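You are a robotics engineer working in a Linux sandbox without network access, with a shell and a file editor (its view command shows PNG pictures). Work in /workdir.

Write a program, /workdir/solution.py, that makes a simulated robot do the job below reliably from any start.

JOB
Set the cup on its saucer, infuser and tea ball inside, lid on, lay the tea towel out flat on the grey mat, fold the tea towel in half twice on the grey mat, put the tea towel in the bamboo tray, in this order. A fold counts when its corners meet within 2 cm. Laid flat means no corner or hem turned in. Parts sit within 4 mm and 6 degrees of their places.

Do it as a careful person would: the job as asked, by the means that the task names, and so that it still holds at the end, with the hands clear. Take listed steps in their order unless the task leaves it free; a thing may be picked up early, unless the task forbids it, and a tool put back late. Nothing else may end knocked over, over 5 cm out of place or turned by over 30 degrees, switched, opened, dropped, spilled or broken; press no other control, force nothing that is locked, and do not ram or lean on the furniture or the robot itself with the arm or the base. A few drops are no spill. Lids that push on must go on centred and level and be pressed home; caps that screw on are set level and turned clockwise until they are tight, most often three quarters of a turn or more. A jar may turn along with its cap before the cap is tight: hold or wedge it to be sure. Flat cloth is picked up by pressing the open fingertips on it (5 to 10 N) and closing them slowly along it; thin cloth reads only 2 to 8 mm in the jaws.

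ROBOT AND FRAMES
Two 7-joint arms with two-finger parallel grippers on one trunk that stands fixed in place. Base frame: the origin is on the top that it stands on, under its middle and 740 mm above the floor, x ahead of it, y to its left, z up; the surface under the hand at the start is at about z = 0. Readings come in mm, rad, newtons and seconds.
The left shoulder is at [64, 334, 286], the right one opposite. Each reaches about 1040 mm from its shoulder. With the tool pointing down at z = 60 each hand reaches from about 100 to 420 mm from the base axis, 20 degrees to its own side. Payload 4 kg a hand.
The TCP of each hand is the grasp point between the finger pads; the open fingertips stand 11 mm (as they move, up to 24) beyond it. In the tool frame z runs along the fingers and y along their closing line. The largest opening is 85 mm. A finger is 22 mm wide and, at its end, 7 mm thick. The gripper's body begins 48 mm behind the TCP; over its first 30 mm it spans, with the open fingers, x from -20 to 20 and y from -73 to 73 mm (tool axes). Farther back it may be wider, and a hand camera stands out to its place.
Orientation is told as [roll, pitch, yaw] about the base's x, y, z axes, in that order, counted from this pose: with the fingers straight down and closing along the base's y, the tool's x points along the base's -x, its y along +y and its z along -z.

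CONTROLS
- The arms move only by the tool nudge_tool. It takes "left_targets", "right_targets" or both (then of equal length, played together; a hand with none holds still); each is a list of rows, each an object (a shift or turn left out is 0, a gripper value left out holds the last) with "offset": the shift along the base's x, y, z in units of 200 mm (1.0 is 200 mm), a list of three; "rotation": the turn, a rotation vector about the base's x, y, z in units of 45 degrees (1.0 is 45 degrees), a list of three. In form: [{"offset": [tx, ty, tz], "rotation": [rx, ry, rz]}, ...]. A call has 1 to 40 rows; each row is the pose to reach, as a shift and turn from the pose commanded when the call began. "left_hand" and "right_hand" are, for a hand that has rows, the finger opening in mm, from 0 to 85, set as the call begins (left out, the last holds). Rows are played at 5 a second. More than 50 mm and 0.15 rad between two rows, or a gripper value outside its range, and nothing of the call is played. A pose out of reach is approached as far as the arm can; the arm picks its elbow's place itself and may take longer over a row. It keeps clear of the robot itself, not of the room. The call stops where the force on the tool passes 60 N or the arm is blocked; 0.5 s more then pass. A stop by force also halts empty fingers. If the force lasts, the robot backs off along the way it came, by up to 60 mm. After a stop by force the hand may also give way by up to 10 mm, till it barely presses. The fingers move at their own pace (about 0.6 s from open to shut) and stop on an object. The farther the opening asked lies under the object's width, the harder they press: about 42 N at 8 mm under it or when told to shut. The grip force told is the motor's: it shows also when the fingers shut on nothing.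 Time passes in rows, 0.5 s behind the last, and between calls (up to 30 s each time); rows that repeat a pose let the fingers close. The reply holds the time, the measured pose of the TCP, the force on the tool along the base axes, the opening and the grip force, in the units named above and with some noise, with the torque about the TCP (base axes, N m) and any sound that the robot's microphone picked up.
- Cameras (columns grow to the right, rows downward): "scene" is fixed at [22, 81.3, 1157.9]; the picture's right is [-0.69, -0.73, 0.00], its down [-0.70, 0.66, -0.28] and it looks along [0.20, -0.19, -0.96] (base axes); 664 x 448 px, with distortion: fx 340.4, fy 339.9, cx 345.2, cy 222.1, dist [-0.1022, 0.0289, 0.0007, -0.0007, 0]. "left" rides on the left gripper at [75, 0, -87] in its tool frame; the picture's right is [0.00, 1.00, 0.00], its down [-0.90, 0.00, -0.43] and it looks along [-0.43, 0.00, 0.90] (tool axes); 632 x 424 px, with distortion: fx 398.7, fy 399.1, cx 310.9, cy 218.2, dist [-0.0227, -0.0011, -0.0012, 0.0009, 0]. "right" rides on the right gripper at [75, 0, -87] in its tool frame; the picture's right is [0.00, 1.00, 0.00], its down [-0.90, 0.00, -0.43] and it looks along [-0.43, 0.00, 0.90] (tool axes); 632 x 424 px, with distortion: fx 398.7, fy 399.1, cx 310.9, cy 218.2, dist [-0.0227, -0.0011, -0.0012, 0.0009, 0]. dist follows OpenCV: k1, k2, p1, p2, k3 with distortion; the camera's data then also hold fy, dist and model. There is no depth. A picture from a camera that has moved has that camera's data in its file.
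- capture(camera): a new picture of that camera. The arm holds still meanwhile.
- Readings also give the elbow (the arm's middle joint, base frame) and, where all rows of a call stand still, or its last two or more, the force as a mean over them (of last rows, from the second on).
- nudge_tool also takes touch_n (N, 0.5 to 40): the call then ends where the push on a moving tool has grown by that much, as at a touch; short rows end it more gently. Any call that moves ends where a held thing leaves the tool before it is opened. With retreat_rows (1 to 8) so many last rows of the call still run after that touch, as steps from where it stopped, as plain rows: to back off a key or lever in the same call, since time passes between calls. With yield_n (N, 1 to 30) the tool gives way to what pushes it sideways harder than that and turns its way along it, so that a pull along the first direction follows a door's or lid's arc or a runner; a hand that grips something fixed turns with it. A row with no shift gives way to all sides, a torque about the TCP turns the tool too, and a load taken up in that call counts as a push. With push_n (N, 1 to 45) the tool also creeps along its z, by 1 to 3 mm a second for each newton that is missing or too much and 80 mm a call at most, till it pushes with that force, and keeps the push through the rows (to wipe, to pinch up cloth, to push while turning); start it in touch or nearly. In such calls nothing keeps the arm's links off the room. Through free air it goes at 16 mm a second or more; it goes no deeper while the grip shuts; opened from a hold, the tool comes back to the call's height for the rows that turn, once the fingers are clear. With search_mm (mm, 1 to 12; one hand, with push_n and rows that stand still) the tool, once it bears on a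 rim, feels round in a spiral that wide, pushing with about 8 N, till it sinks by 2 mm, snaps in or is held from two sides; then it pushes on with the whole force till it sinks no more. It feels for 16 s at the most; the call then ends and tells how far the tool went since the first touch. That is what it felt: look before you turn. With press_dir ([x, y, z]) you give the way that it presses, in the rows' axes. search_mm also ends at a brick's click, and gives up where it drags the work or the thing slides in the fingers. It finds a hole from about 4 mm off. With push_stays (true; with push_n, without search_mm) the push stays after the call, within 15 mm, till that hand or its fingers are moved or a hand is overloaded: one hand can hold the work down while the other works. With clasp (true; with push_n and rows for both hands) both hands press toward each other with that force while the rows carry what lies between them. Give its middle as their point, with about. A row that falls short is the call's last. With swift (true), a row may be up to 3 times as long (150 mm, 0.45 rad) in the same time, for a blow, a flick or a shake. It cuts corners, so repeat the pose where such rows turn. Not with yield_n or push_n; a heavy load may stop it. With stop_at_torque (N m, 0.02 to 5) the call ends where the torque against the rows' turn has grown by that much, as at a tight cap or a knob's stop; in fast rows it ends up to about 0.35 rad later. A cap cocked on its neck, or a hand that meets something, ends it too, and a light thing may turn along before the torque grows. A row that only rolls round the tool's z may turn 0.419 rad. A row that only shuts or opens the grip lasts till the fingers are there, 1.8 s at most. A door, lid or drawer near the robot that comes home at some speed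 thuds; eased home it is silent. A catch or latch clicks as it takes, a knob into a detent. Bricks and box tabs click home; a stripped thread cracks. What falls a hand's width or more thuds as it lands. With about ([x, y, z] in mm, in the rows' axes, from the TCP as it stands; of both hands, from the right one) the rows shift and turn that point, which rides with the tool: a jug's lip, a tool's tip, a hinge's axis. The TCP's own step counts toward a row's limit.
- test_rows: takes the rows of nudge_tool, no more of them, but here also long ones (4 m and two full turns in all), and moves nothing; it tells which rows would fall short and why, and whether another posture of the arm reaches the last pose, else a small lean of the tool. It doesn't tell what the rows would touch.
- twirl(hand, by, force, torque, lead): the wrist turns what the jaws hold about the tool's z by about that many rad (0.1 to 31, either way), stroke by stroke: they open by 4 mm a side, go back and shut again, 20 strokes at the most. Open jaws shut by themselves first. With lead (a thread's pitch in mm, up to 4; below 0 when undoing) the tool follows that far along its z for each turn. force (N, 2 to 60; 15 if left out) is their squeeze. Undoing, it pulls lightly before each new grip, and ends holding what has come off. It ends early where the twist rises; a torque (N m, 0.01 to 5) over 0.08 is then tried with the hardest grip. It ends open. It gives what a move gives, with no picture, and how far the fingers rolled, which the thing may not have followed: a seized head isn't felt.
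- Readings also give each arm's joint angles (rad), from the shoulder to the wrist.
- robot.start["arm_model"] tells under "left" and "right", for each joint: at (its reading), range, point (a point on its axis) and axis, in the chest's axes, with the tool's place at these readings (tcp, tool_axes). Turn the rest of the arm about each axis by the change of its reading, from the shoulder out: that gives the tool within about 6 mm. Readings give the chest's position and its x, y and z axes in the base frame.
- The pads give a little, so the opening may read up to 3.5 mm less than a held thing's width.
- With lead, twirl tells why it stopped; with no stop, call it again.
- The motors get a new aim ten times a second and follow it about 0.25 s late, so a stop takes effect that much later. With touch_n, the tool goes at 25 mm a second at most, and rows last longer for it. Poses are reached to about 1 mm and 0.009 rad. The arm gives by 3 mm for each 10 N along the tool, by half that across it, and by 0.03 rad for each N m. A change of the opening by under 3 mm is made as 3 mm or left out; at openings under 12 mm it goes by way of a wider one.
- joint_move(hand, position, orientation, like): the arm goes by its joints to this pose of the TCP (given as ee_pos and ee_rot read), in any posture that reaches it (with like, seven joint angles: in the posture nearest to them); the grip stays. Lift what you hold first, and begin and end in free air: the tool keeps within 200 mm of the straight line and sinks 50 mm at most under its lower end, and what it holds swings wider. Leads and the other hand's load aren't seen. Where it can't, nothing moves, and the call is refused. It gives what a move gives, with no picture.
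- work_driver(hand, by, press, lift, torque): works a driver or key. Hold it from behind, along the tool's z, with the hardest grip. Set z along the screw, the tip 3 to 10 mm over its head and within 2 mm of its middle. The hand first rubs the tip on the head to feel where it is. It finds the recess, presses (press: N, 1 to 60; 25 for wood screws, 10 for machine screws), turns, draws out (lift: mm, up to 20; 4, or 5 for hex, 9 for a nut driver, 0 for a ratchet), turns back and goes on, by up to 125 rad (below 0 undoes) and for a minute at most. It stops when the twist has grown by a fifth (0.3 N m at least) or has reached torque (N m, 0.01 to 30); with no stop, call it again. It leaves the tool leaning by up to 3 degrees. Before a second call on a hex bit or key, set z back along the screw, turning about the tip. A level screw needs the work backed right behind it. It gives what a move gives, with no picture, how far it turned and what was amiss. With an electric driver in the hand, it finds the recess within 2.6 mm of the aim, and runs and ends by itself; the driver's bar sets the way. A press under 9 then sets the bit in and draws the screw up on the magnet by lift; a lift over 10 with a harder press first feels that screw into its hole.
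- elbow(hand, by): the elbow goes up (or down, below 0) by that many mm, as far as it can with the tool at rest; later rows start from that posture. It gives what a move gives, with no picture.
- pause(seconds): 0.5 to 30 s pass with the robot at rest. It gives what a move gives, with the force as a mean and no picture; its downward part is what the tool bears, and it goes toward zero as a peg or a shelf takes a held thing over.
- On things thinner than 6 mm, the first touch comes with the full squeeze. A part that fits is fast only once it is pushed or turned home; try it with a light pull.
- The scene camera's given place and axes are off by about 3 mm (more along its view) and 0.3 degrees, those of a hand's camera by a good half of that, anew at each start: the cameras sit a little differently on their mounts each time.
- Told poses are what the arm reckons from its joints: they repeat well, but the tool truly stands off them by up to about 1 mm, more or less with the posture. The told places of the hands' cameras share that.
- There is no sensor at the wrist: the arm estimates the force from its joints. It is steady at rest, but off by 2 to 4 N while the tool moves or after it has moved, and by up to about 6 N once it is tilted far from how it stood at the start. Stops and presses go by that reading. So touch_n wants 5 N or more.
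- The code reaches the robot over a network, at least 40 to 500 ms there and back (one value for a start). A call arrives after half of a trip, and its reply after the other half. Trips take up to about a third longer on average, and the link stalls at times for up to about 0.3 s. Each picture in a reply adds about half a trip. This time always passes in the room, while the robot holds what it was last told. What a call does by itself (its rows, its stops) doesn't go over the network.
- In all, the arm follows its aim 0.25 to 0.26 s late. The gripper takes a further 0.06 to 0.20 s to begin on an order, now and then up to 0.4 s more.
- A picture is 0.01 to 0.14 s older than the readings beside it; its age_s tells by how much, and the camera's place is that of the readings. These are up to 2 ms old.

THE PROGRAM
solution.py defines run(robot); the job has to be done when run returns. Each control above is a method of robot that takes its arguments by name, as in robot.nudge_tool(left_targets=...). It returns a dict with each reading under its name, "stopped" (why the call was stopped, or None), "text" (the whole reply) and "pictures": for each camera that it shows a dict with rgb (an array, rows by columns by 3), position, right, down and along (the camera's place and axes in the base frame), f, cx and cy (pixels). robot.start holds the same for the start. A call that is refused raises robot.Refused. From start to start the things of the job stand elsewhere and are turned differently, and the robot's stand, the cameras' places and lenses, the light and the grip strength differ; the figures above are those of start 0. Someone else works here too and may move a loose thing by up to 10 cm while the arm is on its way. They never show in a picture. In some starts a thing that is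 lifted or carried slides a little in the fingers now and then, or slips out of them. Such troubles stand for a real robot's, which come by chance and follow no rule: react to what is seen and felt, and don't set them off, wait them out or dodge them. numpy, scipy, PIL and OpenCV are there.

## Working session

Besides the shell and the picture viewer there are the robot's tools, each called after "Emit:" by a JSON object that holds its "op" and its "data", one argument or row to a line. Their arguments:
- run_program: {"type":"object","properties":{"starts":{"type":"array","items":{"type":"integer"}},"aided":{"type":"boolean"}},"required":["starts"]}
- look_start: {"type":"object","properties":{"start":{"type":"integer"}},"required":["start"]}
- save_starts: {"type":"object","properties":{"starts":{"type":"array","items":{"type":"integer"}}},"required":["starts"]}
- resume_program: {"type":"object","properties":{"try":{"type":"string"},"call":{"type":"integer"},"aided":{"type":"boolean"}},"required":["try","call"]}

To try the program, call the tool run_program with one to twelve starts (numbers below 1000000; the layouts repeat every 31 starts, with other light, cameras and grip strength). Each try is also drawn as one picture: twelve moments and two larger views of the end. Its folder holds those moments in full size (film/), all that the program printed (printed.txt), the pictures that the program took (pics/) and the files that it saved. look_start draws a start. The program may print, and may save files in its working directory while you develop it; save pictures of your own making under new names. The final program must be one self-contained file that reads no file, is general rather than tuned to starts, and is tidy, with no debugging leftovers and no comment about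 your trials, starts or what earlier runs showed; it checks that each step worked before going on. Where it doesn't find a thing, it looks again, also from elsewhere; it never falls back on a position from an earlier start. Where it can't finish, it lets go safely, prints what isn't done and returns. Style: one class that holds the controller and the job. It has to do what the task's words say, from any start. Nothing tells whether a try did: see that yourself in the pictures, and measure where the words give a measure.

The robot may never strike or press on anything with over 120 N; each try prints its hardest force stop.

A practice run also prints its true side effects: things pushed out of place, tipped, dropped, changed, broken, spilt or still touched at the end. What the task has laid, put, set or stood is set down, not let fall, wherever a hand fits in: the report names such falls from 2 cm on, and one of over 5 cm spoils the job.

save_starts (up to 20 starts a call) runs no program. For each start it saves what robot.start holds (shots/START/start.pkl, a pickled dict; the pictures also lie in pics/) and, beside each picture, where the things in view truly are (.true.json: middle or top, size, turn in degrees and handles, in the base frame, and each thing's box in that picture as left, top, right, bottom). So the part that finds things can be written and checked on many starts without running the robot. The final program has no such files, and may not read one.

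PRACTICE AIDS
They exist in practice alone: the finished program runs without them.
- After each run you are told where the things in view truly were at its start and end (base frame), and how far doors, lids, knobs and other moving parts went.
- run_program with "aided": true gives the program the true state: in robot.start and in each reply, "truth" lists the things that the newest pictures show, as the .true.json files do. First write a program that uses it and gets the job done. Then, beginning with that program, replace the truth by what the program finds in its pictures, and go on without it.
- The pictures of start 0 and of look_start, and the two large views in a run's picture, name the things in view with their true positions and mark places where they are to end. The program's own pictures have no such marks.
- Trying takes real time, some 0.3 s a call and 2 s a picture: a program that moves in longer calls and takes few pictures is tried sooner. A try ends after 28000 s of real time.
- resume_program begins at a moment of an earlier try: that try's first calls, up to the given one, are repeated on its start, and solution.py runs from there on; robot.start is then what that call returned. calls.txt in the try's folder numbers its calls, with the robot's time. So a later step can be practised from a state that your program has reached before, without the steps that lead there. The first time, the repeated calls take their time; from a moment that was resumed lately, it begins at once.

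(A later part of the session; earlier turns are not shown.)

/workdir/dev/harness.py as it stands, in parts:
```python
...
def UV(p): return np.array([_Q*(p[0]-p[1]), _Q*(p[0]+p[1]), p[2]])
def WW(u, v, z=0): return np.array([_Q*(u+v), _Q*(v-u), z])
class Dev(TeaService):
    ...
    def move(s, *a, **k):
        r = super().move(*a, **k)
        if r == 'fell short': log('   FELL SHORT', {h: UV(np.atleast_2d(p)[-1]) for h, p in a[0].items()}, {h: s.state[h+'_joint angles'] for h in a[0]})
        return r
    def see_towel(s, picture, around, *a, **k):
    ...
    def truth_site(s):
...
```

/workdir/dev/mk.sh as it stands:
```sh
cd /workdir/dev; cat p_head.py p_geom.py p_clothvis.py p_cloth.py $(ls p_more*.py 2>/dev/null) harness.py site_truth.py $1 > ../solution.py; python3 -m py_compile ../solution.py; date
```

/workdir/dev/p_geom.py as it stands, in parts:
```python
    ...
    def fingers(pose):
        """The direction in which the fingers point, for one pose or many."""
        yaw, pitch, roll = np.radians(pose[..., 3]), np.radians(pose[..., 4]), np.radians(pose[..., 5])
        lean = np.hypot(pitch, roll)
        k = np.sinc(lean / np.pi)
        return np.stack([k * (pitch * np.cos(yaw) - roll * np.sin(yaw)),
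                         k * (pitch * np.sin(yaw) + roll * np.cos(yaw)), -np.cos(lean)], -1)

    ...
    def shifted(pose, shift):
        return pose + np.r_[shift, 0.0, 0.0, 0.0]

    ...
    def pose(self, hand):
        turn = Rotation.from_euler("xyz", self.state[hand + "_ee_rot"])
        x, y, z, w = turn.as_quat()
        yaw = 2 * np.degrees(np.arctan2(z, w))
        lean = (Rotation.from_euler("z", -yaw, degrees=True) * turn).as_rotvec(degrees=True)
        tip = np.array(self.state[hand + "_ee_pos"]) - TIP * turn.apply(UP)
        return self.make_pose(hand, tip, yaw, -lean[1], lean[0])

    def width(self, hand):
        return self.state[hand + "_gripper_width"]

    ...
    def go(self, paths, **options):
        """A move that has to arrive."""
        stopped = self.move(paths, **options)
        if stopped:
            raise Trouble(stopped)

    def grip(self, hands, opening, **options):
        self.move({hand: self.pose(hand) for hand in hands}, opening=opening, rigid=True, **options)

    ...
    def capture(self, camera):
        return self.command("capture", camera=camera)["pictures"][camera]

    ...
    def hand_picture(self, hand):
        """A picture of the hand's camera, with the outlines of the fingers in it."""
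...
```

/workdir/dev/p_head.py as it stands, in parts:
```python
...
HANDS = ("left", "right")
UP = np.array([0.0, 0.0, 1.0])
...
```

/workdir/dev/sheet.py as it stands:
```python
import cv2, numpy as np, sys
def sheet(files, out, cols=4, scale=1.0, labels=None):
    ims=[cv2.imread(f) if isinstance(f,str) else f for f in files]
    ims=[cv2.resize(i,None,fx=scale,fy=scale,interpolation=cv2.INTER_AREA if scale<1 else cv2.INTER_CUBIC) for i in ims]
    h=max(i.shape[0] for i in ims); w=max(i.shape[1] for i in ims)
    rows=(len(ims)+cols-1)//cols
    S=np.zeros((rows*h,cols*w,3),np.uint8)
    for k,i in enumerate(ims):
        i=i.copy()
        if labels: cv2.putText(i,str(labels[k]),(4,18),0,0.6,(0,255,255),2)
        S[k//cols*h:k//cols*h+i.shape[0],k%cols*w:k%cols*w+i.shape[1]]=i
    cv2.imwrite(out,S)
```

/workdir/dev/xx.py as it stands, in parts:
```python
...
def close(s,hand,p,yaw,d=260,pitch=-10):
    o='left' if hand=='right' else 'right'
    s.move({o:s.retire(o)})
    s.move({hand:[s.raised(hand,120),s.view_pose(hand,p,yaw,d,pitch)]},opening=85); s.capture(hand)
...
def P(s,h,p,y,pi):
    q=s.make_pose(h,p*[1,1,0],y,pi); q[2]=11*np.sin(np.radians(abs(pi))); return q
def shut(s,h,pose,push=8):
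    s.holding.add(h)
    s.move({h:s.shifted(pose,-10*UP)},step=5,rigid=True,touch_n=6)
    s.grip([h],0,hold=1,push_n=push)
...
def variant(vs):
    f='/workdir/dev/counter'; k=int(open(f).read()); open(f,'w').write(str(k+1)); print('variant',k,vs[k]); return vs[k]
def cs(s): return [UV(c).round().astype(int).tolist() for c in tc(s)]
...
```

```bash
cd /workdir/dev; cat p_clothvis.py p_cloth.py
```

```text
    # ---------------------------------------------------------- seeing the towel

    def see_towel(self, picture, around, height=2.0):
        """Outline and corners of the towel in a picture, or None."""
        image, seen, origin = self.top_view(picture, [around[0], around[1], height], 400)
        image = cv2.GaussianBlur(image.astype(np.float32), (0, 0), 0.8)
        hue = np.log((image[..., 2] + 10) / (image[..., 0] + 10)) * seen
        if (hue > 0.33).sum() < 400:
            return None
        blue = np.clip((hue - np.median(hue[hue > 0.33]) + 0.5) / 0.4, 0, 1) * seen
        mask = cv2.morphologyEx((blue > 0.35).astype(np.uint8), cv2.MORPH_OPEN, np.ones((3, 3)))
        mask = cv2.morphologyEx(mask, cv2.MORPH_CLOSE, cv2.getStructuringElement(cv2.MORPH_ELLIPSE, (15, 15)))
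        ring = max(cv2.findContours(mask, cv2.RETR_EXTERNAL, cv2.CHAIN_APPROX_NONE)[0], key=cv2.contourArea)
        area = cv2.contourArea(ring, True)
        if abs(area) < 600:
            return None
        ring = ring[::int(np.sign(area)), 0].astype(float)
        ring = np.r_[ring, ring[:1]]
        walked = np.r_[0, np.cumsum(np.linalg.norm(np.diff(ring, axis=0), axis=1))]
        ring = np.stack([np.interp(np.arange(walked[-1]), walked, ring[:, k]) for k in (0, 1)], 1)
        clear = self.sample(cv2.erode(seen.astype(np.uint8), np.ones((9, 9))), ring[None])[0] > 0
        towel = {"outline": np.c_[ring + origin[:2], np.zeros(len(ring))], "area": abs(area), "whole": clear.all(),
                 "blue": blue, "origin": origin}
        towel["centre"] = towel["outline"].mean(0)
        towel["tips"] = [self.describe_tip(towel, index) for index in self.tip_indices(towel["outline"]) if clear[index]]
        return towel

    def tip_indices(self, outline):
        """Where an anticlockwise outline, one point a mm, comes to a point."""
        ahead, behind = np.roll(outline, -20, 0) - outline, np.roll(outline, 20, 0) - outline
        angle = np.degrees(np.arctan2(self.cross(ahead, behind), (ahead * behind).sum(1))) % 360
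        sharpest = np.min([np.roll(angle, k) for k in range(-10, 11)], 0)
        return np.flatnonzero((angle < 135) & (angle == sharpest))

    def describe_tip(self, towel, index):
        """A point of the outline, with a score for how well the stripes there fit a corner of the towel.

        "long_way" tells in which direction (+1 or -1) the outline follows the long hem from it.
        """
        outline = towel["outline"]
        sides = [self.unit(outline[(index + 20 * way) % len(outline)] - outline[index]) for way in (1, -1)]
        tip = {"index": index, "point": outline[index], "sides": sides, "score": 0.0, "long_way": 1}
        a, b = np.meshgrid(np.arange(2.0, 46), np.arange(2.0, 42))
        stripes = np.maximum(np.clip(4.0 - np.abs(a + 0.5 - STRIPE * LONG), 0, 2),
                             np.clip(3.6 - np.abs(b + 0.5 - STRIPE * SHORT), 0, 2))
        for span in (22, 42):
            hems = []
            for way in (1, -1):
                points = outline[(index + way * np.arange(4, span)) % len(outline)]
                middle = points.mean(0)
                along = np.linalg.svd(points - middle, full_matrices=False)[2][0]
                hems.append((middle, along * np.sign(along @ (middle - outline[index])),
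                             np.abs(self.cross(points - middle, along)).max()))
            (first, ahead, bow), (second, behind, other_bow) = hems
            if self.cross(ahead, behind) < 0.88 or max(bow, other_bow) > 2.5:
                continue
            point = first + ahead * self.cross(second - first, behind) / self.cross(ahead, behind)
            if self.gap(point, outline[index]) > 6:
                continue
            for long_way, long, short in ((1, ahead, behind), (-1, behind, ahead)):
                places = point - towel["origin"] + a[..., None] * long + b[..., None] * short
                white = 1 - self.sample(towel["blue"], places)
                score = np.corrcoef(white.ravel(), stripes.ravel())[0, 1] if white.std() > 0.01 else 0.0
                if score > tip["score"]:
                    tip.update(point=point, sides=[ahead, behind], score=score, long_way=long_way)
        return tip

    # -------------------------------------------------------- handling the towel

    def site_point(self, across, along, height=0.0):
        """A point given from the middle of the towel's site; across leads from the left hand to the right."""
        return self.site + across * self.across + along * self.along + height * UP

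    def rest_pose(self, hand):
        """Where a hand waits, out of the other's way and sight."""
        point = self.site_point(-240, 210, 300) if hand == "left" else self.site_point(330, -150, 300)
        return self.make_pose(hand, point, self.bearing(hand, point) + 180)

    def retire(self, hand):
        return [self.raised(hand, 160), self.rest_pose(hand)]

    def survey_towel(self):
        """Look at the towel with the left hand, while the right one waits or keeps its hold."""
        around = self.site_point(25, -25)
        paths = {"left": [self.raised("left", 160), self.view_pose("left", around, 180, 570)]}
        if "right" not in self.holding:
            paths["right"] = self.retire("right")
        self.move(paths, opening=OPEN)
        if "right" not in self.holding:
            self.straighten("right")
        towel = self.see_towel(self.hand_picture("left"), around)
        if "right" in self.holding or towel and towel["whole"]:
            return towel
        return self.search_towel()

    def search_towel(self):
        """Look for the towel with the right hand, wherever the overhead camera or the last look suggests."""
        self.move({hand: self.retire(hand) for hand in HANDS}, opening=OPEN)
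        around = self.site_point(250, -120)
        towel = self.see_towel(self.capture("scene"), around)
        for yaw in (180, 135, 225):
            around = towel["centre"] if towel else around
            self.move({"right": self.view_pose("right", around, yaw, 500)})
            towel = self.see_towel(self.hand_picture("right"), around) or towel
            if towel and towel["whole"]:
                break
        if not towel:
            raise Trouble("the towel is not to be seen")
        return towel

    def pinch_poses(self, hand, point, closing, opening=PINCH):
        """The poses that put both fingertips on the table about the point, clear of all else."""
        poses = []
        for side in (90, -90):
            for pitch in sorted(range(-36, 37, 3), key=abs):
                pose = self.make_pose(hand, point * [1, 1, 0], self.azimuth(closing) + side, pitch)
                pose[2] = 11 * np.sin(np.radians(abs(pitch)))
                if (25 < self.twist(hand, pose) < 335 and self.in_reach(hand, pose)
                        and self.clearance(pose, opening, self.obstacles) > 0):
                    poses.append(pose)
                    break
        return poses

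    def tip_pinches(self, hand, tip, hem=None):
        """Ways to pinch a tip, as (cost, pose); best is to close square to the hem of that number."""
        middle = self.unit(tip["sides"][0] + tip["sides"][1])
        grips = [(30, tip["point"] + 23 * middle, middle)]
        if tip["score"] > SURE:
            for side in (0, 1):
                edge, other = tip["sides"][side], tip["sides"][1 - side]
                inward = self.unit(other - (other @ edge) * edge)
                grips.append((0 if hem in (None, side) else 60, tip["point"] + 14 * edge + 18 * inward, inward))
        else:
            grips.append((50, tip["point"] + 20 * middle, np.cross(UP, middle)))
        return [(cost + 3 * abs(pose[4]), pose)
                for cost, point, closing in grips for pose in self.pinch_poses(hand, point, closing)]

    def strain(self, hand, yaw, points):
        """A cost for how near the wrist comes to its stops with that yaw at those points."""
        worst = max(abs(yaw - self.bearing(hand, point) - 180) for point in points)
        return 0.3 * worst + 3 * max(0, worst - 140)

    def pinch(self, poses, opening=PINCH):
        """Press the open fingertips on the cloth and shut them."""
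        paths = {hand: [self.shifted(pose, 150 * UP), self.shifted(pose, 8 * UP)] for hand, pose in poses.items()}
        if "left" not in poses:
            self.go({"left": self.rest_pose("left")})
        self.go(paths, opening=opening)
        for hand, pose in poses.items():
            self.holding.add(hand)
            self.move({hand: self.shifted(pose, -10 * UP)}, step=5, rigid=True, touch_n=6)
            self.grip([hand], 0, hold=1, push_n=8)
            self.check_hold()

    def check_hold(self):
        if not all(0.7 < self.width(hand) < 25 for hand in self.holding):
            raise Trouble("the towel is not in the fingers")

    def let_go(self, hands, opening=PINCH):
        self.grip(hands, opening)
        self.holding -= set(hands)
        self.move({hand: self.shifted(self.pose(hand), 60 * UP) for hand in hands})

    def put_down_towel(self):
        """Lower whatever still hangs in the fingers onto the site and let go."""
        for hand in [hand for hand in self.holding if self.width(hand) < 0.7]:
            self.let_go([hand])
            self.move({hand: self.retire(hand)})
        for hand in sorted(self.holding):
            pose = self.pose(hand)
            if pose[2] > 30:
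                place = self.site_point(-80 if hand == "left" else 100, 30)
                self.move({hand: [np.r_[place + height * UP, pose[3], 0, 0] for height in (max(pose[2], 130), 12)]})
            self.let_go([hand])
            self.move({hand: self.retire(hand)})

    def pair_path(self, stations):
        """Waypoints for both hands from pairs of points; each hand turns with the line between the two."""
        poses = {hand: self.pose(hand) for hand in HANDS}
        start = self.azimuth(poses["right"] - poses["left"])
        paths = {hand: [] for hand in HANDS}
        for points in stations:
            turn = (self.azimuth(points[1] - points[0]) - start + 180) % 360 - 180
            for hand, point in zip(HANDS, points):
                paths[hand].append(np.r_[point, poses[hand][3] + turn, 0.0, 0.0])
        return paths

    @staticmethod
    def station(middle, direction, width):
        return middle - width / 2 * direction, middle + width / 2 * direction

    def pair_station(self):
        left, right = self.pose("left")[:3], self.pose("right")[:3]
        return (left + right) / 2, self.unit((right - left) * [1, 1, 0]), self.gap(left, right)

    def carry_pair(self, middle, direction):
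        """Lift what both hands hold and bring it to hang there."""
        start, first, width = self.pair_station()
        turn = (self.azimuth(direction) - self.azimuth(first) + 180) % 360 - 180
        start[2] = max(start[2], 200)
        self.go(self.pair_path([
            self.station(start + (middle - start) * share, self.heading(self.azimuth(first) + turn * share), width - 6)
            for share in np.linspace(0, 1, 2 + int(abs(turn) / 30))]))
        self.check_hold()

    def pull_taut(self):
        """Move the hands apart until the cloth between them pulls; returns their distance."""
        middle, direction, _ = self.pair_station()
        self.move(self.pair_path([self.station(middle, direction, np.hypot(LONG, SHORT))]), step=3.5, touch_n=5)
        self.check_hold()
        return self.pair_station()[2]

    def hem_course(self, length):
        """For a held hem of that length: its direction, and the places its middle passes as it is laid."""
        if length == SHORT:
            return self.across, [self.site_point(0, 205, LONG + 5), self.site_point(0, -110, 40),
                                 self.site_point(0, 16 - LONG / 2, 5)]
        return -self.along, [self.site_point(-135, 10, SHORT + 15), self.site_point(100, 5, 45),
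                             self.site_point(SHORT / 2 - 16, 0, 5)]

    def lay_by_hem(self, length, width):
        """Draw the towel, hanging by one hem, down onto its site."""
        direction, course = self.hem_course(length)
        self.go(self.pair_path([self.station(place, direction, width - 10) for place in course]))
        self.let_go(HANDS)

    def lay_by_diagonal(self, width):
        """Draw the towel, hanging by opposite corners, down so that the other two trail on the mat."""
        self.go(self.pair_path([
            self.station(self.site_point(25, 180, 270), self.across, width - 10),
            self.station(self.site_point(50, -20, 110), self.unit(self.across - 0.13 * self.along), width - 15),
            self.station(self.site_point(85, -150, 8), self.unit(self.across - 0.25 * self.along), width - 55)]))
        self.let_go(["left"])

    def stretch_and_lay(self, length):
        """Stretch what both hands hold, taken to be a hem of that length, and lay it as suits what it is."""
        direction, course = self.hem_course(length)
        self.carry_pair(course[0] + 15 * UP, direction)
        width = self.pull_taut()
        found = SHORT if width < SHORT else LONG
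        if width > LONG + 15 and length == SHORT:
            return self.lay_by_diagonal(width)
        if found != length:
            direction, course = self.hem_course(found)
            self.carry_pair(course[0] + 15 * UP, direction)
        self.lay_by_hem(found, width)

    def hems(self, towel):
        """The hems that lie free and straight between two corners, as (length, first corner, second corner)."""
        outline = towel["outline"]
        corners = [tip for tip in towel["tips"] if tip["score"] > SURE]
        found = []
        for first, second in zip(corners, corners[1:] + corners[:1]):
            length = LONG if first["long_way"] == 1 else SHORT
            reach = second["point"] - first["point"]
            stretch = np.roll(outline, -first["index"], 0)[:(second["index"] - first["index"]) % len(outline) + 1]
            if (-40 < np.linalg.norm(reach) - length < 12 and second["long_way"] != first["long_way"]
                    and np.abs(self.cross(stretch - first["point"], self.unit(reach))).max() < 30):
                found.append((length, first, second))
        return found

    def best_hem_hold(self, towel):
        """The best way to take a free hem with both hands, as (its length, poses), or None."""
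        choices = []
        for length, *corners in self.hems(towel):
            direction, course = self.hem_course(length)
            ends = [self.station(place, direction, length) for place in course]
            for order in ((0, 1), (1, 0)):
                line = corners[order[1]]["point"] - corners[order[0]]["point"]
                if not -150 < self.azimuth(line) < 5:
                    continue
                turn = self.azimuth(direction) - self.azimuth(line)
                options = [[(cost + self.strain(hand, pose[3] + turn, [end[k] for end in ends]), pose)
                            for cost, pose in self.tip_pinches(hand, corners[order[k]], order[k])]
                           for k, hand in enumerate(HANDS)]
                flaws = 600 * (2 - corners[0]["score"] - corners[1]["score"]) + 3 * abs(length - np.linalg.norm(line))
                choices += [(flaws + 80 * (length == LONG) + a + b, length, {"left": left, "right": right})
                            for a, left in options[0] for b, right in options[1]
                            if self.between_hands((left, right), PINCH) > 40]
        return min(choices, key=lambda choice: choice[0])[1:] if choices else None

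    def drag_by_corner(self, towel):
        """Hang the towel from its likeliest corner in the right hand and draw it out over the mat."""
        start, end = self.site_point(-120, 130, 480), self.site_point(265, -225, 8)
        choices = []
        for tip in towel["tips"]:
            turn = (self.azimuth(start - end) - self.azimuth(tip["sides"][0] + tip["sides"][1]) + 180) % 360 - 180
            merit = (500 * tip["score"] * (tip["score"] > SURE) + 2 * self.gap(tip["point"], towel["centre"])
                     - 3 * max(0, self.outside(self.mat, tip["point"]) + 20) + self.random.uniform(0, 60))
            for cost, pose in self.tip_pinches("right", tip):
                yaw = self.make_pose("right", (start + end) / 2, pose[3] + turn)[3]
                choices.append((cost + self.strain("right", yaw, (start, end)) - merit, pose, yaw))
        if not choices:
            raise Trouble("no part of the towel is in reach")
        _, pose, yaw = min(choices, key=lambda choice: choice[0])
        self.pinch({"right": pose})
        above = np.r_[(pose[:2] + self.site[:2]) / 2, 440]
        self.go({"right": [self.raised("right", 200), np.r_[above, (pose[3] + yaw) / 2, 0, 0], np.r_[start, yaw, 0, 0]]})
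        self.check_hold()
        self.go({"right": np.r_[end, yaw, 0, 0]})
        self.check_hold()

    def second_corner(self, towel):
        """A pinch for the left hand, best at a corner next to the one that the right hand holds."""
        held = self.pose("right")
        choices = []
        for tip in towel["tips"]:
            distance = self.gap(tip["point"], held)
            merit = distance + (tip["score"] > SURE) * (400 + 300 * tip["score"] + 300 * (distance < LONG))
            turn = self.azimuth(self.across) - self.azimuth(held[:3] - tip["point"])
            choices += [(cost + self.strain("left", pose[3] + turn, [self.site_point(-140, 0)]) - merit, pose)
                        for cost, pose in self.tip_pinches("left", tip)
                        if distance > 200 and self.between_hands((pose, held), PINCH) > 70]
        if not choices:
            raise Trouble("no second corner is in reach")
        return min(choices, key=lambda choice: choice[0])[1]

    def open_out(self, towel):
        """Work from one corner to two neighbouring ones, and lay the towel by them."""
        self.drag_by_corner(towel)
        for _ in range(3):
            towel = self.survey_towel()
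            if not towel:
                break
            self.pinch({"left": self.second_corner(towel)})
            self.stretch_and_lay(SHORT)
            if not self.holding:
                break

    def lies_flat(self, towel):
        """Whether the towel lies open, with all its hems out, on the mat and clear of the other things."""
        hems = self.hems(towel)
        return (len(hems) == 4 and towel["area"] > 0.965 * LONG * SHORT
                and all(self.gap(first["point"], second["point"]) > length - 12 for length, first, second in hems))

    def spread_towel(self):
        towel, before = self.search_towel(), 0
        for _ in range(self.ROUNDS):
            if self.lies_flat(towel):
                return towel
            hold = self.best_hem_hold(towel) if towel["area"] > before or towel["area"] > 0.95 * LONG * SHORT else None
            before = 1.02 * towel["area"] if hold else 0
            try:
                if hold:
                    self.pinch(hold[1])
                    self.stretch_and_lay(hold[0])
                else:
                    self.open_out(towel)
            except Trouble as trouble:
                self.note(trouble)
            self.put_down_towel()
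            towel = self.survey_towel()
        if not self.lies_flat(towel):
            raise Trouble("the towel does not lie flat")
        return towel
```

```bash
cd /workdir/dev; cat harness.py site_truth.py xlib.py x3.py x1.py last.sh brief.sh vs.py fake.py
```

```text
import time, os, pickle, traceback
np.set_printoptions(suppress=True, precision=1, linewidth=200)
_LOG = open('log.txt', 'w')
def log(*a): print(*a, file=_LOG, flush=True)
_Q = np.sqrt(.5)
def UV(p): return np.array([_Q*(p[0]-p[1]), _Q*(p[0]+p[1]), p[2]])
def WW(u, v, z=0): return np.array([_Q*(u+v), _Q*(v-u), z])
class Dev(TeaService):
    def __init__(s, robot):
        s.n = 0; s.tr = robot.start.get('truth'); s.k = 0; s.things = {}; s.T0=time.time()
        s.note_truth(robot.start)
        super().__init__(robot)
        if 'left_ee_pos' not in s.state: s.command('pause', seconds=.5)
    def note_truth(s, r):
        for x in r.get('truth') or []: s.things[x['name']] = x
    def command(s, name, **k):
        t = time.time(); r = super().command(name, **k); s.n += 1; s.note_truth(r)
        if name == 'capture':
            x = s.things.get('tea towel')
            log(f'#{s.n} cap', k['camera'], *([[UV(c).round().astype(int).tolist() for c in x['own_corners']], x['lies_open'], x['top_z']] if x and r.get('truth') else []))
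        else:
            ex = [l[:40] for l in r['text'].split('\n') if not l.startswith(('left', 'right', 'chest', 'time'))]
            hs = [h for h in HANDS if h+'_targets' in k or k.get('hand') == h]
            if name in ('joint_move', 'elbow'): ex.append(r[k['hand']+'_joint angles'])
            log(f"#{s.n} t={r.get('time_s')}", name if name!='nudge_tool' else '', *[f"{h[0].upper()}{UV(s.pose(h))} tw{s.twist(h,s.pose(h)):.0f} {s.pose(h)[4:].round()} w{s.width(h)} F{np.array(r[h+'_wrist_force']).round().astype(int)}" +(f" E{UV(r['right_elbow']).round()}" if h=='right' else '') for h in hs], *ex)
        return r
    def move(s, *a, **k):
        r = super().move(*a, **k)
        if r == 'fell short': log('   FELL SHORT', {h: UV(np.atleast_2d(p)[-1]) for h, p in a[0].items()}, {h: s.state[h+'_joint angles'] for h in a[0]})
        return r
    def see_towel(s, picture, around, *a, **k):
        t = super().see_towel(picture, around, *a, **k); s.k += 1
        if t:
            im, seen, org = s.top_view(picture, [t['centre'][0], t['centre'][1], 2], 270)
            im = im[:, :, ::-1].copy(); im[~seen] //= 2
            px = lambda p: tuple((p-org)[:2].round().astype(int).tolist())
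            x = s.things.get('tea towel'); cs = np.array(x['own_corners']) if x else np.zeros((0, 3))
            for c in cs: cv2.circle(im, px(c), 6, (0, 0, 255), 1)
            im = im[::-1].copy()
            for tip in t['tips']:
                q = px(tip['point']); q = (q[0], im.shape[0]-1-q[1]); cv2.circle(im, q, 2, (0, 255, 0), -1)
                if tip['score'] > .35: cv2.putText(im, f"{tip['score']:.2f}", q, 0, .6, (0, 255, 255), 2)
            cv2.imwrite(f'v{s.k:02d}_{s.n}.png', im)
            pickle.dump(dict(picture=picture, around=around, cs=cs, open=x and x['lies_open']), open(f'v{s.k:02d}_{s.n}.pkl', 'wb'))
            log('   seen', s.k, 'whole', t['whole'], 'area %.3f' % (t['area']/LONG/SHORT), [(UV(p['point'])[:2].round().astype(int).tolist(), round(float(p['score']), 2)) for p in t['tips'] if p['score'] > .35])
        return t
    def truth_site(s):
        T = [x for x in pickle.load(open('/workdir/dev/truths.pkl', 'rb'))[int(os.getcwd().split('start')[-1]) % 31]]
        c, a, d = site_from_truth(T)
        s.site = np.r_[c, 0.]; s.across = s.heading(a); s.along = s.heading(a+90); log('site', UV(s.site), a, d)
        T = {x['name']: x for x in T}
        box = lambda c, yaw, half, r, top: dict(centre=np.r_[c[:2], 0.], yaw=yaw, half=np.array(half, float), rounding=r, top=top)
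        s.mat = box(T['grey mat']['top'], 135, (430, 270), 0, 0)
        s.tray = box(T['bamboo tray']['centre'], T['bamboo tray']['yaw'], (120, 120), 18, 28)
        c = np.mean([T[n]['centre'] for n in ('tall tea cup', 'tea ball')], 0); sa = np.array(T['wooden saucer']['centre'])
        s.obstacles = [s.tray, box(c, T['tall tea cup']['yaw'], (100, 100), 10, 14), s.post(sa, 54, 15), s.post(sa, 40, 125), s.post(s.shoulder['right'], 82, 700)]
    def note(s, t): log('!! trouble', t)
def traced(*names):
    for n in names:
        def wrap(f, n=n):
            def g(s, *a, **k):
                log('>>', n, *[x for x in a if isinstance(x, (str, int, float))]); r = f(s, *a, **k)
                if isinstance(r, (bool, float, np.floating, np.bool_)): log('<<', n, r)
                return r
            return g
        if hasattr(Dev, n): setattr(Dev, n, wrap(getattr(Dev, n)))
def run(robot):
    s = Dev(robot)
    try: experiment(s)
    except Exception: log(traceback.format_exc()); print('EXC', traceback.format_exc()[-300:])
    log('real', round(time.time()-s.T0))
def site_from_truth(things):
    T={x['name']:x for x in things}
    G=2.; X,Y=np.meshgrid(np.arange(-200,900,G),np.arange(-800,400,G))
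    def box(c,yaw,a,b):
        t=np.radians(yaw); x=(X-c[0])*np.cos(t)+(Y-c[1])*np.sin(t); y=-(X-c[0])*np.sin(t)+(Y-c[1])*np.cos(t)
        return (abs(x)<a/2)&(abs(y)<b/2)
    free=box(T['grey mat']['top'],135,860,556)&~box(T['bamboo tray']['centre'],T['bamboo tray']['yaw'],240,240)
    c=np.mean([T[n]['centre'] for n in('tall tea cup','tea ball')],0)
    free&=~box(c,T['tall tea cup']['yaw'],200,200)
    s=T['wooden saucer']['centre']; free&=np.hypot(X-s[0],Y-s[1])>52; free&=np.hypot(X-60,Y+330)>105
    D=cv2.distanceTransform(free.astype(np.uint8),cv2.DIST_L2,5)*G
    best=None
    t=np.linspace(-1,1,19)
    E=np.r_[np.c_[t,t*0+1],np.c_[t,t*0-1],np.c_[t*0+1,t],np.c_[t*0-1,t]]*[150,180]
    for a in range(-45,-29,5):
        u=np.array([np.cos(np.radians(a)),np.sin(np.radians(a))]); v=np.array([-u[1],u[0]])
        C=np.stack(np.meshgrid(np.arange(250,430,4.),np.arange(-280,-60,4.)),-1).reshape(-1,2)
        P=C[:,None]+E[:,:1]*u+E[:,1:]*v
        d=D[((P[...,1]+800)/G).astype(int),((P[...,0]+200)/G).astype(int)]
        sc=-np.exp(-d/12).mean(1); k=sc.argmax()
        if best is None or sc[k]>best[0]: best=(sc[k],C[k],a,d[k].min())
    return best[1:]
def tc(s):
    s.capture('scene'); return np.array(s.things['tea towel']['own_corners'],float)
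def close(s,hand,p,yaw,d=260,pitch=-10):
    o='left' if hand=='right' else 'right'
    s.move({o:s.retire(o)})
    s.move({hand:[s.raised(hand,120),s.view_pose(hand,p,yaw,d,pitch)]},opening=85); s.capture(hand)
def stroke(s,hand,p,d,z,yaw,a=-35,b=15):
    p=p*[1,1,0]; yaw=s.make_pose(hand,p,yaw)[3]
    P=lambda t,z: np.r_[p+t*d+z*UP,yaw,0,0]
    s.go({hand:[P(a,60),P(a,z)]},opening=0)
    s.go({hand:[P(b,z),P(b,50)]},step=12)
def take2(s,pts,yaws,pitches,W=38):
    poses={h:s.make_pose(h,p*[1,1,0],y,pi) for h,p,y,pi in zip(HANDS,pts,yaws,pitches)}
    for h in HANDS: poses[h][2]=11*np.sin(np.radians(abs(poses[h][4])))
    s.pinch(poses,W); tc(s)
def hanglay(s,travel,H,shift,over=55,floor=0,pitches=None,lift=25):
    st={h:s.pose(h) for h in HANDS}
    def at(h,t,z,k=1):
        q=st[h].copy(); q[:3]=q[:3]*[1,1,0]+k*shift+t*travel+z*UP
        if k and pitches: q[4]=pitches[HANDS.index(h)]
        return q
    s.go({h:[at(h,0,H+lift,0),at(h,-H-over,H+lift-5)] for h in HANDS},step=25,hold=4); tc(s)
    s.go({h:[at(h,-H-over+20,H+3+floor),at(h,-H-over+70,H-22+floor),at(h,-15,16+floor),at(h,0,7+floor)] for h in HANDS},step=25); tc(s)
    s.grip(HANDS,30)
    s.holding=set(); s.move({h:s.shifted(s.pose(h),60*UP) for h in HANDS})
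def P(s,h,p,y,pi):
    q=s.make_pose(h,p*[1,1,0],y,pi); q[2]=11*np.sin(np.radians(abs(pi))); return q
def shut(s,h,pose,push=8):
    s.holding.add(h)
    s.move({h:s.shifted(pose,-10*UP)},step=5,rigid=True,touch_n=6)
    s.grip([h],0,hold=1,push_n=push)
def hanglay2(s,travel,H,shift,over=55,floor=0,pitches=None,lift=25,lean=35):
    st={h:s.pose(h) for h in HANDS}
    def at(h,t,z,k=1,ln=0):
        q=st[h].copy(); q[:3]=q[:3]*[1,1,0]+k*shift+t*travel+z*UP
        if k and pitches: q[4]=pitches[HANDS.index(h)]
        q[5]=-ln*(travel@s.heading(q[3]+90))
        return q
    s.go({h:[at(h,0,H+lift,0),at(h,-H-over,H+lift-5)] for h in HANDS},step=30,hold=4); tc(s)
    s.go({h:[at(h,-H-over+20,H+3+floor),at(h,-H-over+70,H-22+floor),at(h,-15,20+floor,1,lean),at(h,0,11+floor,1,lean)] for h in HANDS},step=25); tc(s)
    s.grip(HANDS,18)
    s.holding=set(); s.move({h:s.shifted(s.pose(h),-50*s.fingers(s.pose(h))) for h in HANDS})
def variant(vs):
    f='/workdir/dev/counter'; k=int(open(f).read()); open(f,'w').write(str(k+1)); print('variant',k,vs[k]); return vs[k]
def cs(s): return [UV(c).round().astype(int).tolist() for c in tc(s)]
def experiment(s):
    s.truth_site(); U,V=s.across,s.along
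    lift,z,W,lean,bite=variant([(80,26,50,30,26),(85,30,50,0,12)])
    R=s.pose('right'); L=s.pose('left'); T=UV(s.tray['centre']); rim=T[1]-120
    s.move({'right':s.shifted(R,lift*UP)},step=20)
    L[:3]=WW(UV(R)[0]-108,103,z); L[4]=-12
    s.move({'left':[s.shifted(L,55*UP),L]},opening=W); s.grip(['left'],0,hold=1); print(s.width('left'),cs(s))
    s.holding=set(HANDS)
    def at(uc,v,z,k=0,ln=0,pl=-24):
        o={}
        for h,q,u,b,p in (('left',L,uc-60,bite,pl),('right',R,uc+60,0,8)):
            o[h]=np.r_[WW(u,v-k*b,z-(1-k)*b),q[3],p,ln]
        return o
    def path(*st): return {h:[x[h] for x in st] for h in HANDS}
    uc=T[0]-90; e=rim-42
    print(s.move(path(at(418,103,184),at(480,0,184,0,10),at(uc,e-200,182,0,20)),step=30))
    print(s.move(path(at(uc,e-225,180,0,20)),step=8,hold=6),s.width('left'),s.width('right'),cs(s))
    print(s.move(path(at(uc,e-150,153,0,20)),step=10),cs(s))
    print(s.move(path(at(uc,e-12,22,1,lean),at(uc,e,11,1,lean)),step=20),cs(s))
    s.grip(HANDS,20)
    s.holding=set(); s.move({h:s.shifted(s.pose(h),-70*s.fingers(s.pose(h))) for h in HANDS})
    close(s,'right',WW(uc,e-70),135,300); print(cs(s),s.things['tea towel']['top_z'])
traced('drag_by_corner','stretch_and_lay','pinch','pull_taut','lay_by_diagonal','lay_by_hem','put_down_towel','lies_flat','search_towel')
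def experiment(s):
    s.truth_site(); s.ROUNDS=3
    s.spread_towel()
cd /workdir/dev; date; d=$(ls -d ../runs/* | tail -1); echo $d; grep -E "${1:-.}" $d/log.txt | cut -c1-${4:-130}; python3 - $d ${2:-4} ${3:-0.7} <<'P'
import sys,glob
from sheet import sheet
fs=[f for f in sorted(glob.glob(sys.argv[1]+'/pics/*.png')) if '/000_' not in f and 'scene' not in f]
sheet(fs,'/workdir/dev/o.png',int(sys.argv[2]),float(sys.argv[3]),[f.split('/')[-1][:-4] for f in fs])
P
for d in /workdir/runs/$1*; do echo "== $(basename $d)"; grep -E "^(>>|<<|!!|   FELL|real|Traceback|.*Error)|cap left|joint_move|elbow" $d/log.txt | grep -v "lies_flat$\|>> pinch\|>> pull_taut\|put_down\|search_towel\|lies_flat False\|>> stretch" | sed -E 's/^#([0-9]+) cap left .*\]\] /#\1:/; s/^#([0-9]+) t=[0-9.]+ (joint_move|elbow).*/#\1:\2/; s/(\.[0-9]{2})[0-9]+/\1/g; s/^(>>|<<) //' | cut -c1-${2:-60} | tr '\n' '|'; echo; done
import sys,glob,cv2,numpy as np
from sheet import sheet
run=sys.argv[1]; sc=float(sys.argv[2]) if len(sys.argv)>2 else .55
ds=sorted(glob.glob(f'/workdir/runs/{run}*'))
rows=[sorted(glob.glob(d+'/v*.png')) for d in ds]
n=max(map(len,rows)); 
if len(sys.argv)>3: n=int(sys.argv[3]); rows=[r[-n:] for r in rows]
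ims=[];lab=[]
for d,r in zip(ds,rows):
    for k in range(n):
        ims.append(r[k] if k<len(r) else np.zeros((540,540,3),np.uint8)); lab.append(d.split('start')[-1]+':'+(r[k].split('/')[-1][:-4] if k<len(r) else ''))
sheet(ims,'/workdir/dev/o.png',n,sc,lab)
# kinematic stand-in for catching plain coding errors
import numpy as np, pickle, sys, os, importlib.util
from scipy.spatial.transform import Rotation as R
class Fake:
    class Refused(Exception): pass
    def __init__(s,i):
        s.start=pickle.load(open(f'/workdir/shots/{i}/start.pkl','rb')); s.s=dict(s.start); s.t=0
    def nudge_tool(s,**k):
        s.s=dict(s.s); n=0
        for h in('left','right'):
            rows=k.get(h+'_targets')
            if not rows: continue
            assert len(rows)<=40; n=len(rows); lim=3 if k.get('swift') else 1
            p=np.zeros(3); r=R.identity()
            for row in rows:
                q=np.array(row['offset'])*200; t=R.from_rotvec(np.array(row['rotation'])*np.pi/4)
                assert np.linalg.norm(q-p)<=50*lim,np.linalg.norm(q-p); assert (t*r.inv()).magnitude()<=.15*lim,(t*r.inv()).magnitude()
                p,r=q,t
            s.s[h+'_ee_pos']=list(s.s[h+'_ee_pos']+p); s.s[h+'_ee_rot']=list((r*R.from_euler('xyz',s.s[h+'_ee_rot'])).as_euler('xyz'))
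            if h+'_hand' in k: s.s[h+'_gripper_width']=max(2.4,k[h+'_hand'])
        s.t+=n*.2+.8; s.s['time_s']=round(s.t,1); return s.s
    def joint_move(s,**k): return s.s
    def elbow(s,**k): return s.s
    def pause(s,**k): return s.s
    def capture(s,camera):
        return dict(text='',pictures={camera:s.start['pictures']['right' if camera!='scene' else camera]})
if __name__=='__main__':
    os.makedirs('/tmp/f_start0',exist_ok=True); os.chdir('/tmp/f_start0')
    sp=importlib.util.spec_from_file_location('sol','/workdir/solution.py'); m=importlib.util.module_from_spec(sp); sp.loader.exec_module(m)
    m.run(Fake(int(sys.argv[1])))
```

View /workdir/start0/pics/000_scene.png

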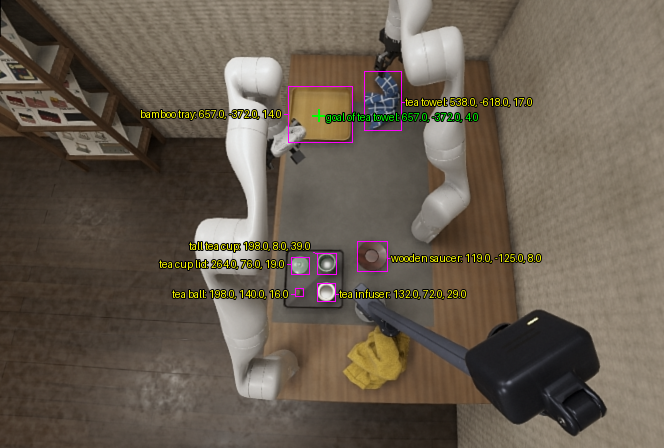

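```bash
cd /workdir; cat runs/050_start1/log.txt | cut -c1-200; tail -5 runs/050_start1/calls.txt; ls runs/050_start1 runs/050_start1/film; cat shots/0/pics/000_scene.true.json | python3 -c "
import json,sys
d=json.load(sys.stdin)
for x in (d if isinstance(d,list) else d.get('things',d)): print(json.dumps(x)[:420])"
```

```text
site [388.9 117.4   0. ] -45 11.2
#1 t=198.4  R[474.9 101.7  78.4] tw123 [12. -0.] w3.2 F[ 0 -1  0] E[455. -77. 649.]
#2 t=200.0  L[368.4 103.3  25.5] tw196 [-12.   0.] w49.9 F[-1 -1  0]
#3 t=202.4  L[368.3 103.1  25.5] tw196 [-12.   0.] w4.5 F[-1 -1  0]
#4 cap scene [[360, -30, 15], [363, -28, 7], [365, 229, 1], [361, 230, 5]] 0.35 93.0
#5 t=207.0  L[ 540.3 -159.   158.5] tw209 [-24.  20.] w4.5 F[ 3 -7  0] R[ 655.5 -160.5  182.9] tw174 [ 8. 20.] w3.2 F[-3  4 -1] E[ 460. -145.  661.]
#6 t=209.8  L[ 539.6 -184.8  155.1] tw211 [-24.  20.] w4.5 F[ 7 -9 -1] R[ 656.2 -185.3  179.2] tw178 [ 8. 20.] w3.2 F[-4  6  0] E[ 459. -158.  663.]
#7 cap scene [[512, -204, 30], [535, -175, 19], [532, -160, 19], [530, -141, 30]] 0.09 191.0
#8 t=212.9  L[ 539.1 -110.9  128.1] tw207 [-24.  20.] w4.5 F[ 7 -8  1] R[ 657.  -110.7  152.7] tw167 [ 8. 20.] w3.2 F[-8  7  0] E[ 481. -122.  647.]
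#9 cap scene [[517, -141, 2], [532, -134, 1], [530, -124, 1], [542, -82, 1]] 0.1 165.0
#10 t=216.6  L[540.2  15.2  11.3] tw199 [-24.  30.] w4.5 F[ 7 -8  0] R[657.6  38.8  12.4] tw148 [ 8. 30.] w3.5 F[-9  4  3] E[552.  34. 511.]
#11 cap scene [[514, -121, 15], [525, -121, 4], [527, -115, 1], [546, -72, 1]] 0.23 40.0
#12 t=219.3  L[541.6  15.4  12.6] tw199 [-24.  30.] w20.3 F[ 0 -2 -1] R[656.1  38.7  13.3] tw147 [ 8. 30.] w20.3 F[-1 -2  0] E[550.  34. 512.]
#13 t=221.2  L[507.2  45.4  61.6] tw197 [-23.  30.] w20.3 F[ 0 -2 -1] R[673.5  73.8  70.8] tw145 [ 7. 30.] w20.3 F[-1  0 -1] E[539.  40. 520.]
#14 t=224.8  L[148.2 327.2 299.5] tw180 [-0.  0.] w20.3 F[0 0 1]
#15 t=227.8  R[604.5 -29.5 172. ] tw154 [-10.  -0.] w85.1 F[ 0  1 -2] E[ 347. -167.  700.]
#16 cap right [[514, -122, 15], [526, -123, 4], [527, -117, 1], [544, -74, 1]] 0.25 30.0
#17 cap scene [[514, -122, 15], [526, -123, 4], [527, -117, 1], [544, -74, 1]] 0.25 30.0
real 193
90 221.2 s nudge_tool
91 224.8 s nudge_tool
92 227.8 s nudge_tool
93 228.3 s capture
94 228.8 s capture
runs/050_start1:
calls.txt
film
film.png
log.txt
pics
printed.txt
solution.py

runs/050_start1/film:
00_196s.png
01_196s.png
02_196s.png
03_203s.png
04_210s.png
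05_210s.png
06_213s.png
07_213s.png
08_217s.png
09_229s.png
10_229s.png
11_229s.png
{"name": "wooden saucer", "centre": [119.0, -125.0, 8.0], "size": [104.0, 104.0, 15.0], "yaw": -147.0, "tilt": 0, "foot_top_z": [0.0, 15.0], "box": [357, 241, 387, 271]}
{"name": "tall tea cup", "centre": [198.0, 8.0, 39.0], "size": [61.0, 59.0, 70.0], "yaw": 46.0, "tilt": 0, "foot_top_z": [4.0, 74.0], "box": [317, 253, 336, 274]}
{"name": "tea infuser", "centre": [132.0, 72.0, 29.0], "size": [59.0, 59.0, 49.0], "yaw": 46.0, "tilt": 0, "foot_top_z": [4.0, 53.0], "box": [317, 283, 335, 301]}
{"name": "tea ball", "centre": [198.0, 140.0, 16.0], "size": [26.0, 26.0, 24.0], "yaw": 46.0, "tilt": 0, "foot_top_z": [4.0, 28.0], "box": [295, 288, 303, 296]}
{"name": "tea cup lid", "centre": [264.0, 76.0, 19.0], "size": [60.0, 60.0, 30.0], "yaw": 46.0, "tilt": 0, "foot_top_z": [4.0, 34.0], "box": [291, 257, 309, 274]}
{"name": "tea towel", "centre": [538.0, -618.0, 17.0], "corners": [[484.0, -469.0, 12.0], [453.0, -575.0, 8.0], [635.0, -722.0, 1.0], [646.0, -701.0, 17.0]], "top_z": 50.0, "own_corners": [[635.0, -722.0, 1.0], [507.0, -663.0, 5.0], [463.0, -480.0, 1.0], [614.0, -582.0, 1.0]], "lies_open": 0.25, "box": [364, 71, 401, 130]}
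{"name": "grey mat", "top": [301.0, -223.0, 0.0], "size": [860.0, 540.0], "yaw": 135.0}
{"name": "towel basket", "top": [657.0, -372.0, 4.0], "size": [224.0, 224.0], "yaw": 135.0}
{"name": "bamboo tray", "centre": [657.0, -372.0, 14.0], "size": [240.0, 240.0, 28.0], "yaw": 135.0, "tilt": 0, "foot_top_z": [0.0, 28.0], "box": [288, 86, 352, 142]}
```

```bash
cd /workdir/dev; cat > x3.py <<'E'
def experiment(s):
    s.truth_site(); U,V=s.across,s.along
    lift,z,W,lean,bite,du=variant([(80,26,50,30,26,114),(85,30,50,0,12,114)])
    R=s.pose('right'); L=s.pose('left'); T=UV(s.tray['centre']); rim=T[1]-120
    s.move({'right':s.shifted(R,lift*UP)},step=20)
    L[:3]=WW(UV(R)[0]-108,103,z); L[4]=-12
    s.move({'left':[s.shifted(L,55*UP),L]},opening=W); s.grip(['left'],0,hold=1); print(s.width('left'),cs(s))
    s.holding=set(HANDS)
    def at(v,z,k=0,ln=0,uc=422):
        o={}
        for h,q,u,b,p in (('left',L,uc-du/2,bite,-12),('right',R,uc+du/2,0,12)):
            o[h]=np.r_[WW(u,v-k*b,z-(1-k)*b),q[3],p,ln]
        return o
    def path(*st): return {h:[x[h] for x in st] for h in HANDS}
    print(s.move(path(at(103,184),at(-70,182)),step=30,hold=3),s.width('left'),s.width('right'),cs(s))
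    print(s.move(path(at(-20,145),at(100,130)),step=20),cs(s))
    print(s.move(path(at(190,80,.5,lean/2),at(265,20,1,lean),at(280,11,1,lean)),step=20),cs(s))
    s.grip(HANDS,20)
    s.holding=set(); s.move({h:s.shifted(s.pose(h),-70*s.fingers(s.pose(h))) for h in HANDS})
    close(s,'right',WW(422,200),135,300); print(cs(s),s.things['tea towel']['top_z'])
E
echo 0 > counter; cat xlib.py x3.py > xx.py; bash mk.sh xx.py
```

```text
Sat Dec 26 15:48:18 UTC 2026
```

Emit:
{"op": "resume_program", "data": {
  "try": "019_start1",
  "call": 77,
  "aided": true
}}

```text
start 1: the program ran to its end; ended at 224 s after 16 calls; force stops 0; side effects: none; picture: runs/051_start1/film.png
truly, at the start (base frame, mm): wooden saucer middle [117.0, -133.0, 8.0], turned -60.0 degrees; tall tea cup middle [160.0, 39.0, 39.0], turned 42.0 degrees; tea infuser middle [99.0, 108.0, 29.0], turned 42.0 degrees; tea ball middle [170.0, 171.0, 16.0], turned 42.0 degrees; tea cup lid middle [231.0, 103.0, 19.0], turned 42.0 degrees; tea towel middle [531.0, -667.0, 18.0], its own corners [[549.0, -780.0, 1.0], [497.0, -696.0, 3.0], [507.0, -511.0, 1.0], [498.0, -713.0, 6.0]], 20% lying open; grey mat top [300.0, -223.0, 0.0], turned 135.0 degrees; towel basket top [629.0, -344.0, 4.0], turned 134.0 degrees; bamboo tray middle [629.0, -344.0, 14.0], turned 134.0 degrees
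truly, at the end (base frame, mm): wooden saucer middle [117.0, -133.0, 8.0], turned -60.0 degrees; tall tea cup middle [160.0, 39.0, 39.0], turned 42.0 degrees; tea infuser middle [99.0, 108.0, 29.0], turned 42.0 degrees; tea ball middle [170.0, 171.0, 16.0], turned 42.0 degrees; tea cup lid middle [231.0, 103.0, 19.0], turned 42.0 degrees; tea towel middle [436.0, -151.0, 6.0], its own corners [[322.0, -164.0, 15.0], [330.0, -176.0, 6.0], [334.0, -180.0, 2.0], [335.0, -163.0, 1.0]], 26% lying open; grey mat top [300.0, -223.0, 0.0], turned 135.0 degrees; towel basket top [629.0, -344.0, 4.0], turned 134.0 degrees; bamboo tray middle [629.0, -344.0, 14.0], turned 134.0 degrees; black tray middle [164.0, 103.0, 7.0], turned 132.0 degrees
variant 0 (80, 26, 50, 30, 26, 114)
4.5 [[359, -30, 15], [362, -27, 7], [366, 230, 1], [362, 231, 5]]
None 4.5 3.2 [[345, -89, 20], [363, -79, 13], [358, -76, 13], [349, -63, 23]]
None [[335, 21, 2], [361, 23, 1], [359, 32, 2], [346, 49, 1]]
None [[344, 115, 16], [357, 111, 7], [363, 111, 2], [352, 123, 1]]
[[344, 112, 15], [358, 109, 6], [363, 109, 2], [352, 122, 1]] 23.0
```

```bash
cd /workdir/dev; bash last.sh "." 1 1.3 170
```

```text
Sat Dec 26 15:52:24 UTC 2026
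../runs/051_start1
site [388.9 117.4   0. ] -45 11.2
#1 t=198.4  R[474.8 101.5  78.5] tw123 [12. -0.] w3.2 F[0 0 0] E[455. -77. 649.]
#2 t=199.9  L[369.3 103.   26.8] tw196 [-12.   0.] w49.9 F[ 0 -1  0]
#3 t=201.7  L[368.1 103.4  25.7] tw196 [-12.   0.] w4.5 F[ 0 -1  0]
#4 cap scene [[359, -30, 15], [362, -27, 7], [366, 230, 1], [362, 231, 5]] 0.36 93.0
#5 t=205.9  L[365.2 -70.6 156.1] tw211 [-12.  -0.] w4.5 F[ 0 -2 -1] R[479.5 -69.8 181.8] tw148 [12. -0.] w3.2 F[ 1  0 -1] E[ 329. -183.  703.]
#6 cap scene [[345, -89, 20], [363, -79, 13], [358, -76, 13], [349, -63, 23]] 0.08 196.0
#7 t=210.3  L[364.9 100.3 103.3] tw196 [-12.  -0.] w4.5 F[-1 -1  0] R[478.8 100.3 130.2] tw124 [12.  0.] w3.2 F[-1 -1 -2] E[424. -98. 669.]
#8 cap scene [[335, 21, 2], [361, 23, 1], [359, 32, 2], [346, 49, 1]] 0.15 145.0
#9 t=214.5  L[364.9 253.8  11.5] tw181 [-12.  30.] w4.5 F[ 1 -1  2] R[478.9 279.1  11.1] tw112 [12. 30.] w3.5 F[-2  0  2] E[455. 169. 412.]
#10 cap scene [[344, 115, 16], [357, 111, 7], [363, 111, 2], [352, 123, 1]] 0.24 43.0
#11 t=216.5  L[364.9 253.4  10.2] tw181 [-12.  30.] w20.3 F[0 0 1] R[478.9 278.9  11.3] tw112 [12. 30.] w20.3 F[-1 -1  1] E[455. 169. 412.]
#12 t=218.0  L[352.6 288.9  70.3] tw177 [-12.  30.] w20.3 F[0 0 0] R[494.  314.3  70.7] tw112 [10. 26.] w20.3 F[ 0 -1  1] E[449. 166. 426.]
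#13 t=220.5  L[148.2 327.7 300.9] tw180 [-1.  0.] w20.3 F[-1 -2 -1]
#14 t=223.0  R[428.  199.  171.4] tw111 [-10.  -0.] w85.1 F[ 0  0 -1] E[335. -56. 680.]
#15 cap right [[344, 112, 15], [358, 109, 6], [363, 109, 2], [352, 122, 1]] 0.26 23.0
#16 cap scene [[344, 112, 15], [358, 109, 6], [363, 109, 2], [352, 122, 1]] 0.26 23.0
real 198
```

View /workdir/dev/o.png

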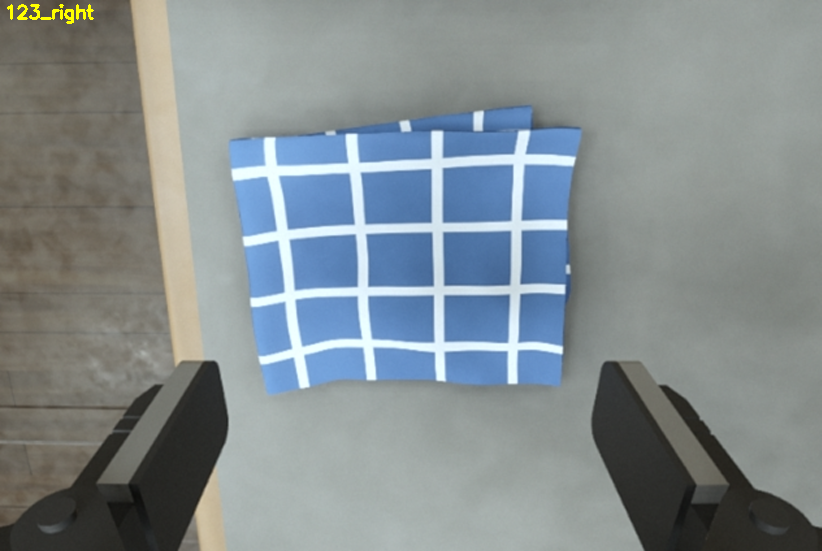

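```bash
cd /workdir/dev; tail -3 ../runs/051_start1/calls.txt; cat > x3.py <<'E'
def experiment(s):
    s.truth_site(); U,V=s.across,s.along
    W,inside,lean=variant([(40,10,0),(56,20,0)])
    T=UV(s.tray['centre'])
    t=s.see_towel(s.hand_picture('right'),WW(422,200),8); o=np.array([UV(p) for p in t['outline']])
    m=o[abs(o[:,0]-422)<15]; sp=m[:,1].max(); top=o[o[:,1]>sp-25]; uc=(top[:,0].min()+top[:,0].max())/2; print('spine',round(uc),round(sp),T)
    q=P(s,'right',WW(uc,sp-inside),135,0)
    s.go({'right':[s.shifted(q,100*UP),s.shifted(q,20*UP)]},opening=W)
    shut(s,'right',q); print(s.width('right'),cs(s))
    at=lambda u,v,z,ln=0: np.r_[WW(u,v,z),q[3],0,ln]
    print(s.move({'right':[at(uc,sp-60,110),at(uc,sp-130,215),at(T[0],T[1]-220,215)]},step=30,hold=2),s.width('right'),cs(s))
    s.capture('right')
    print(s.move({'right':[at(T[0],T[1]-170,150),at(T[0],T[1]-60,125)]},step=20),cs(s))
    print(s.move({'right':[at(T[0],T[1]+40,50),at(T[0],T[1]+85,25),at(T[0],T[1]+85,14)]},step=20),cs(s))
    s.grip(['right'],26)
    s.holding=set(); s.move({'right':s.shifted(s.pose('right'),70*UP)})
    close(s,'right',WW(T[0],T[1]),135,330); print(cs(s),s.things['tea towel']['top_z'])
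E
echo 0 > counter; cat xlib.py x3.py > xx.py; bash mk.sh xx.py
```

```text
91 223.0 s nudge_tool
92 223.3 s capture
93 223.9 s capture
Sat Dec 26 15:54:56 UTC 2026
```

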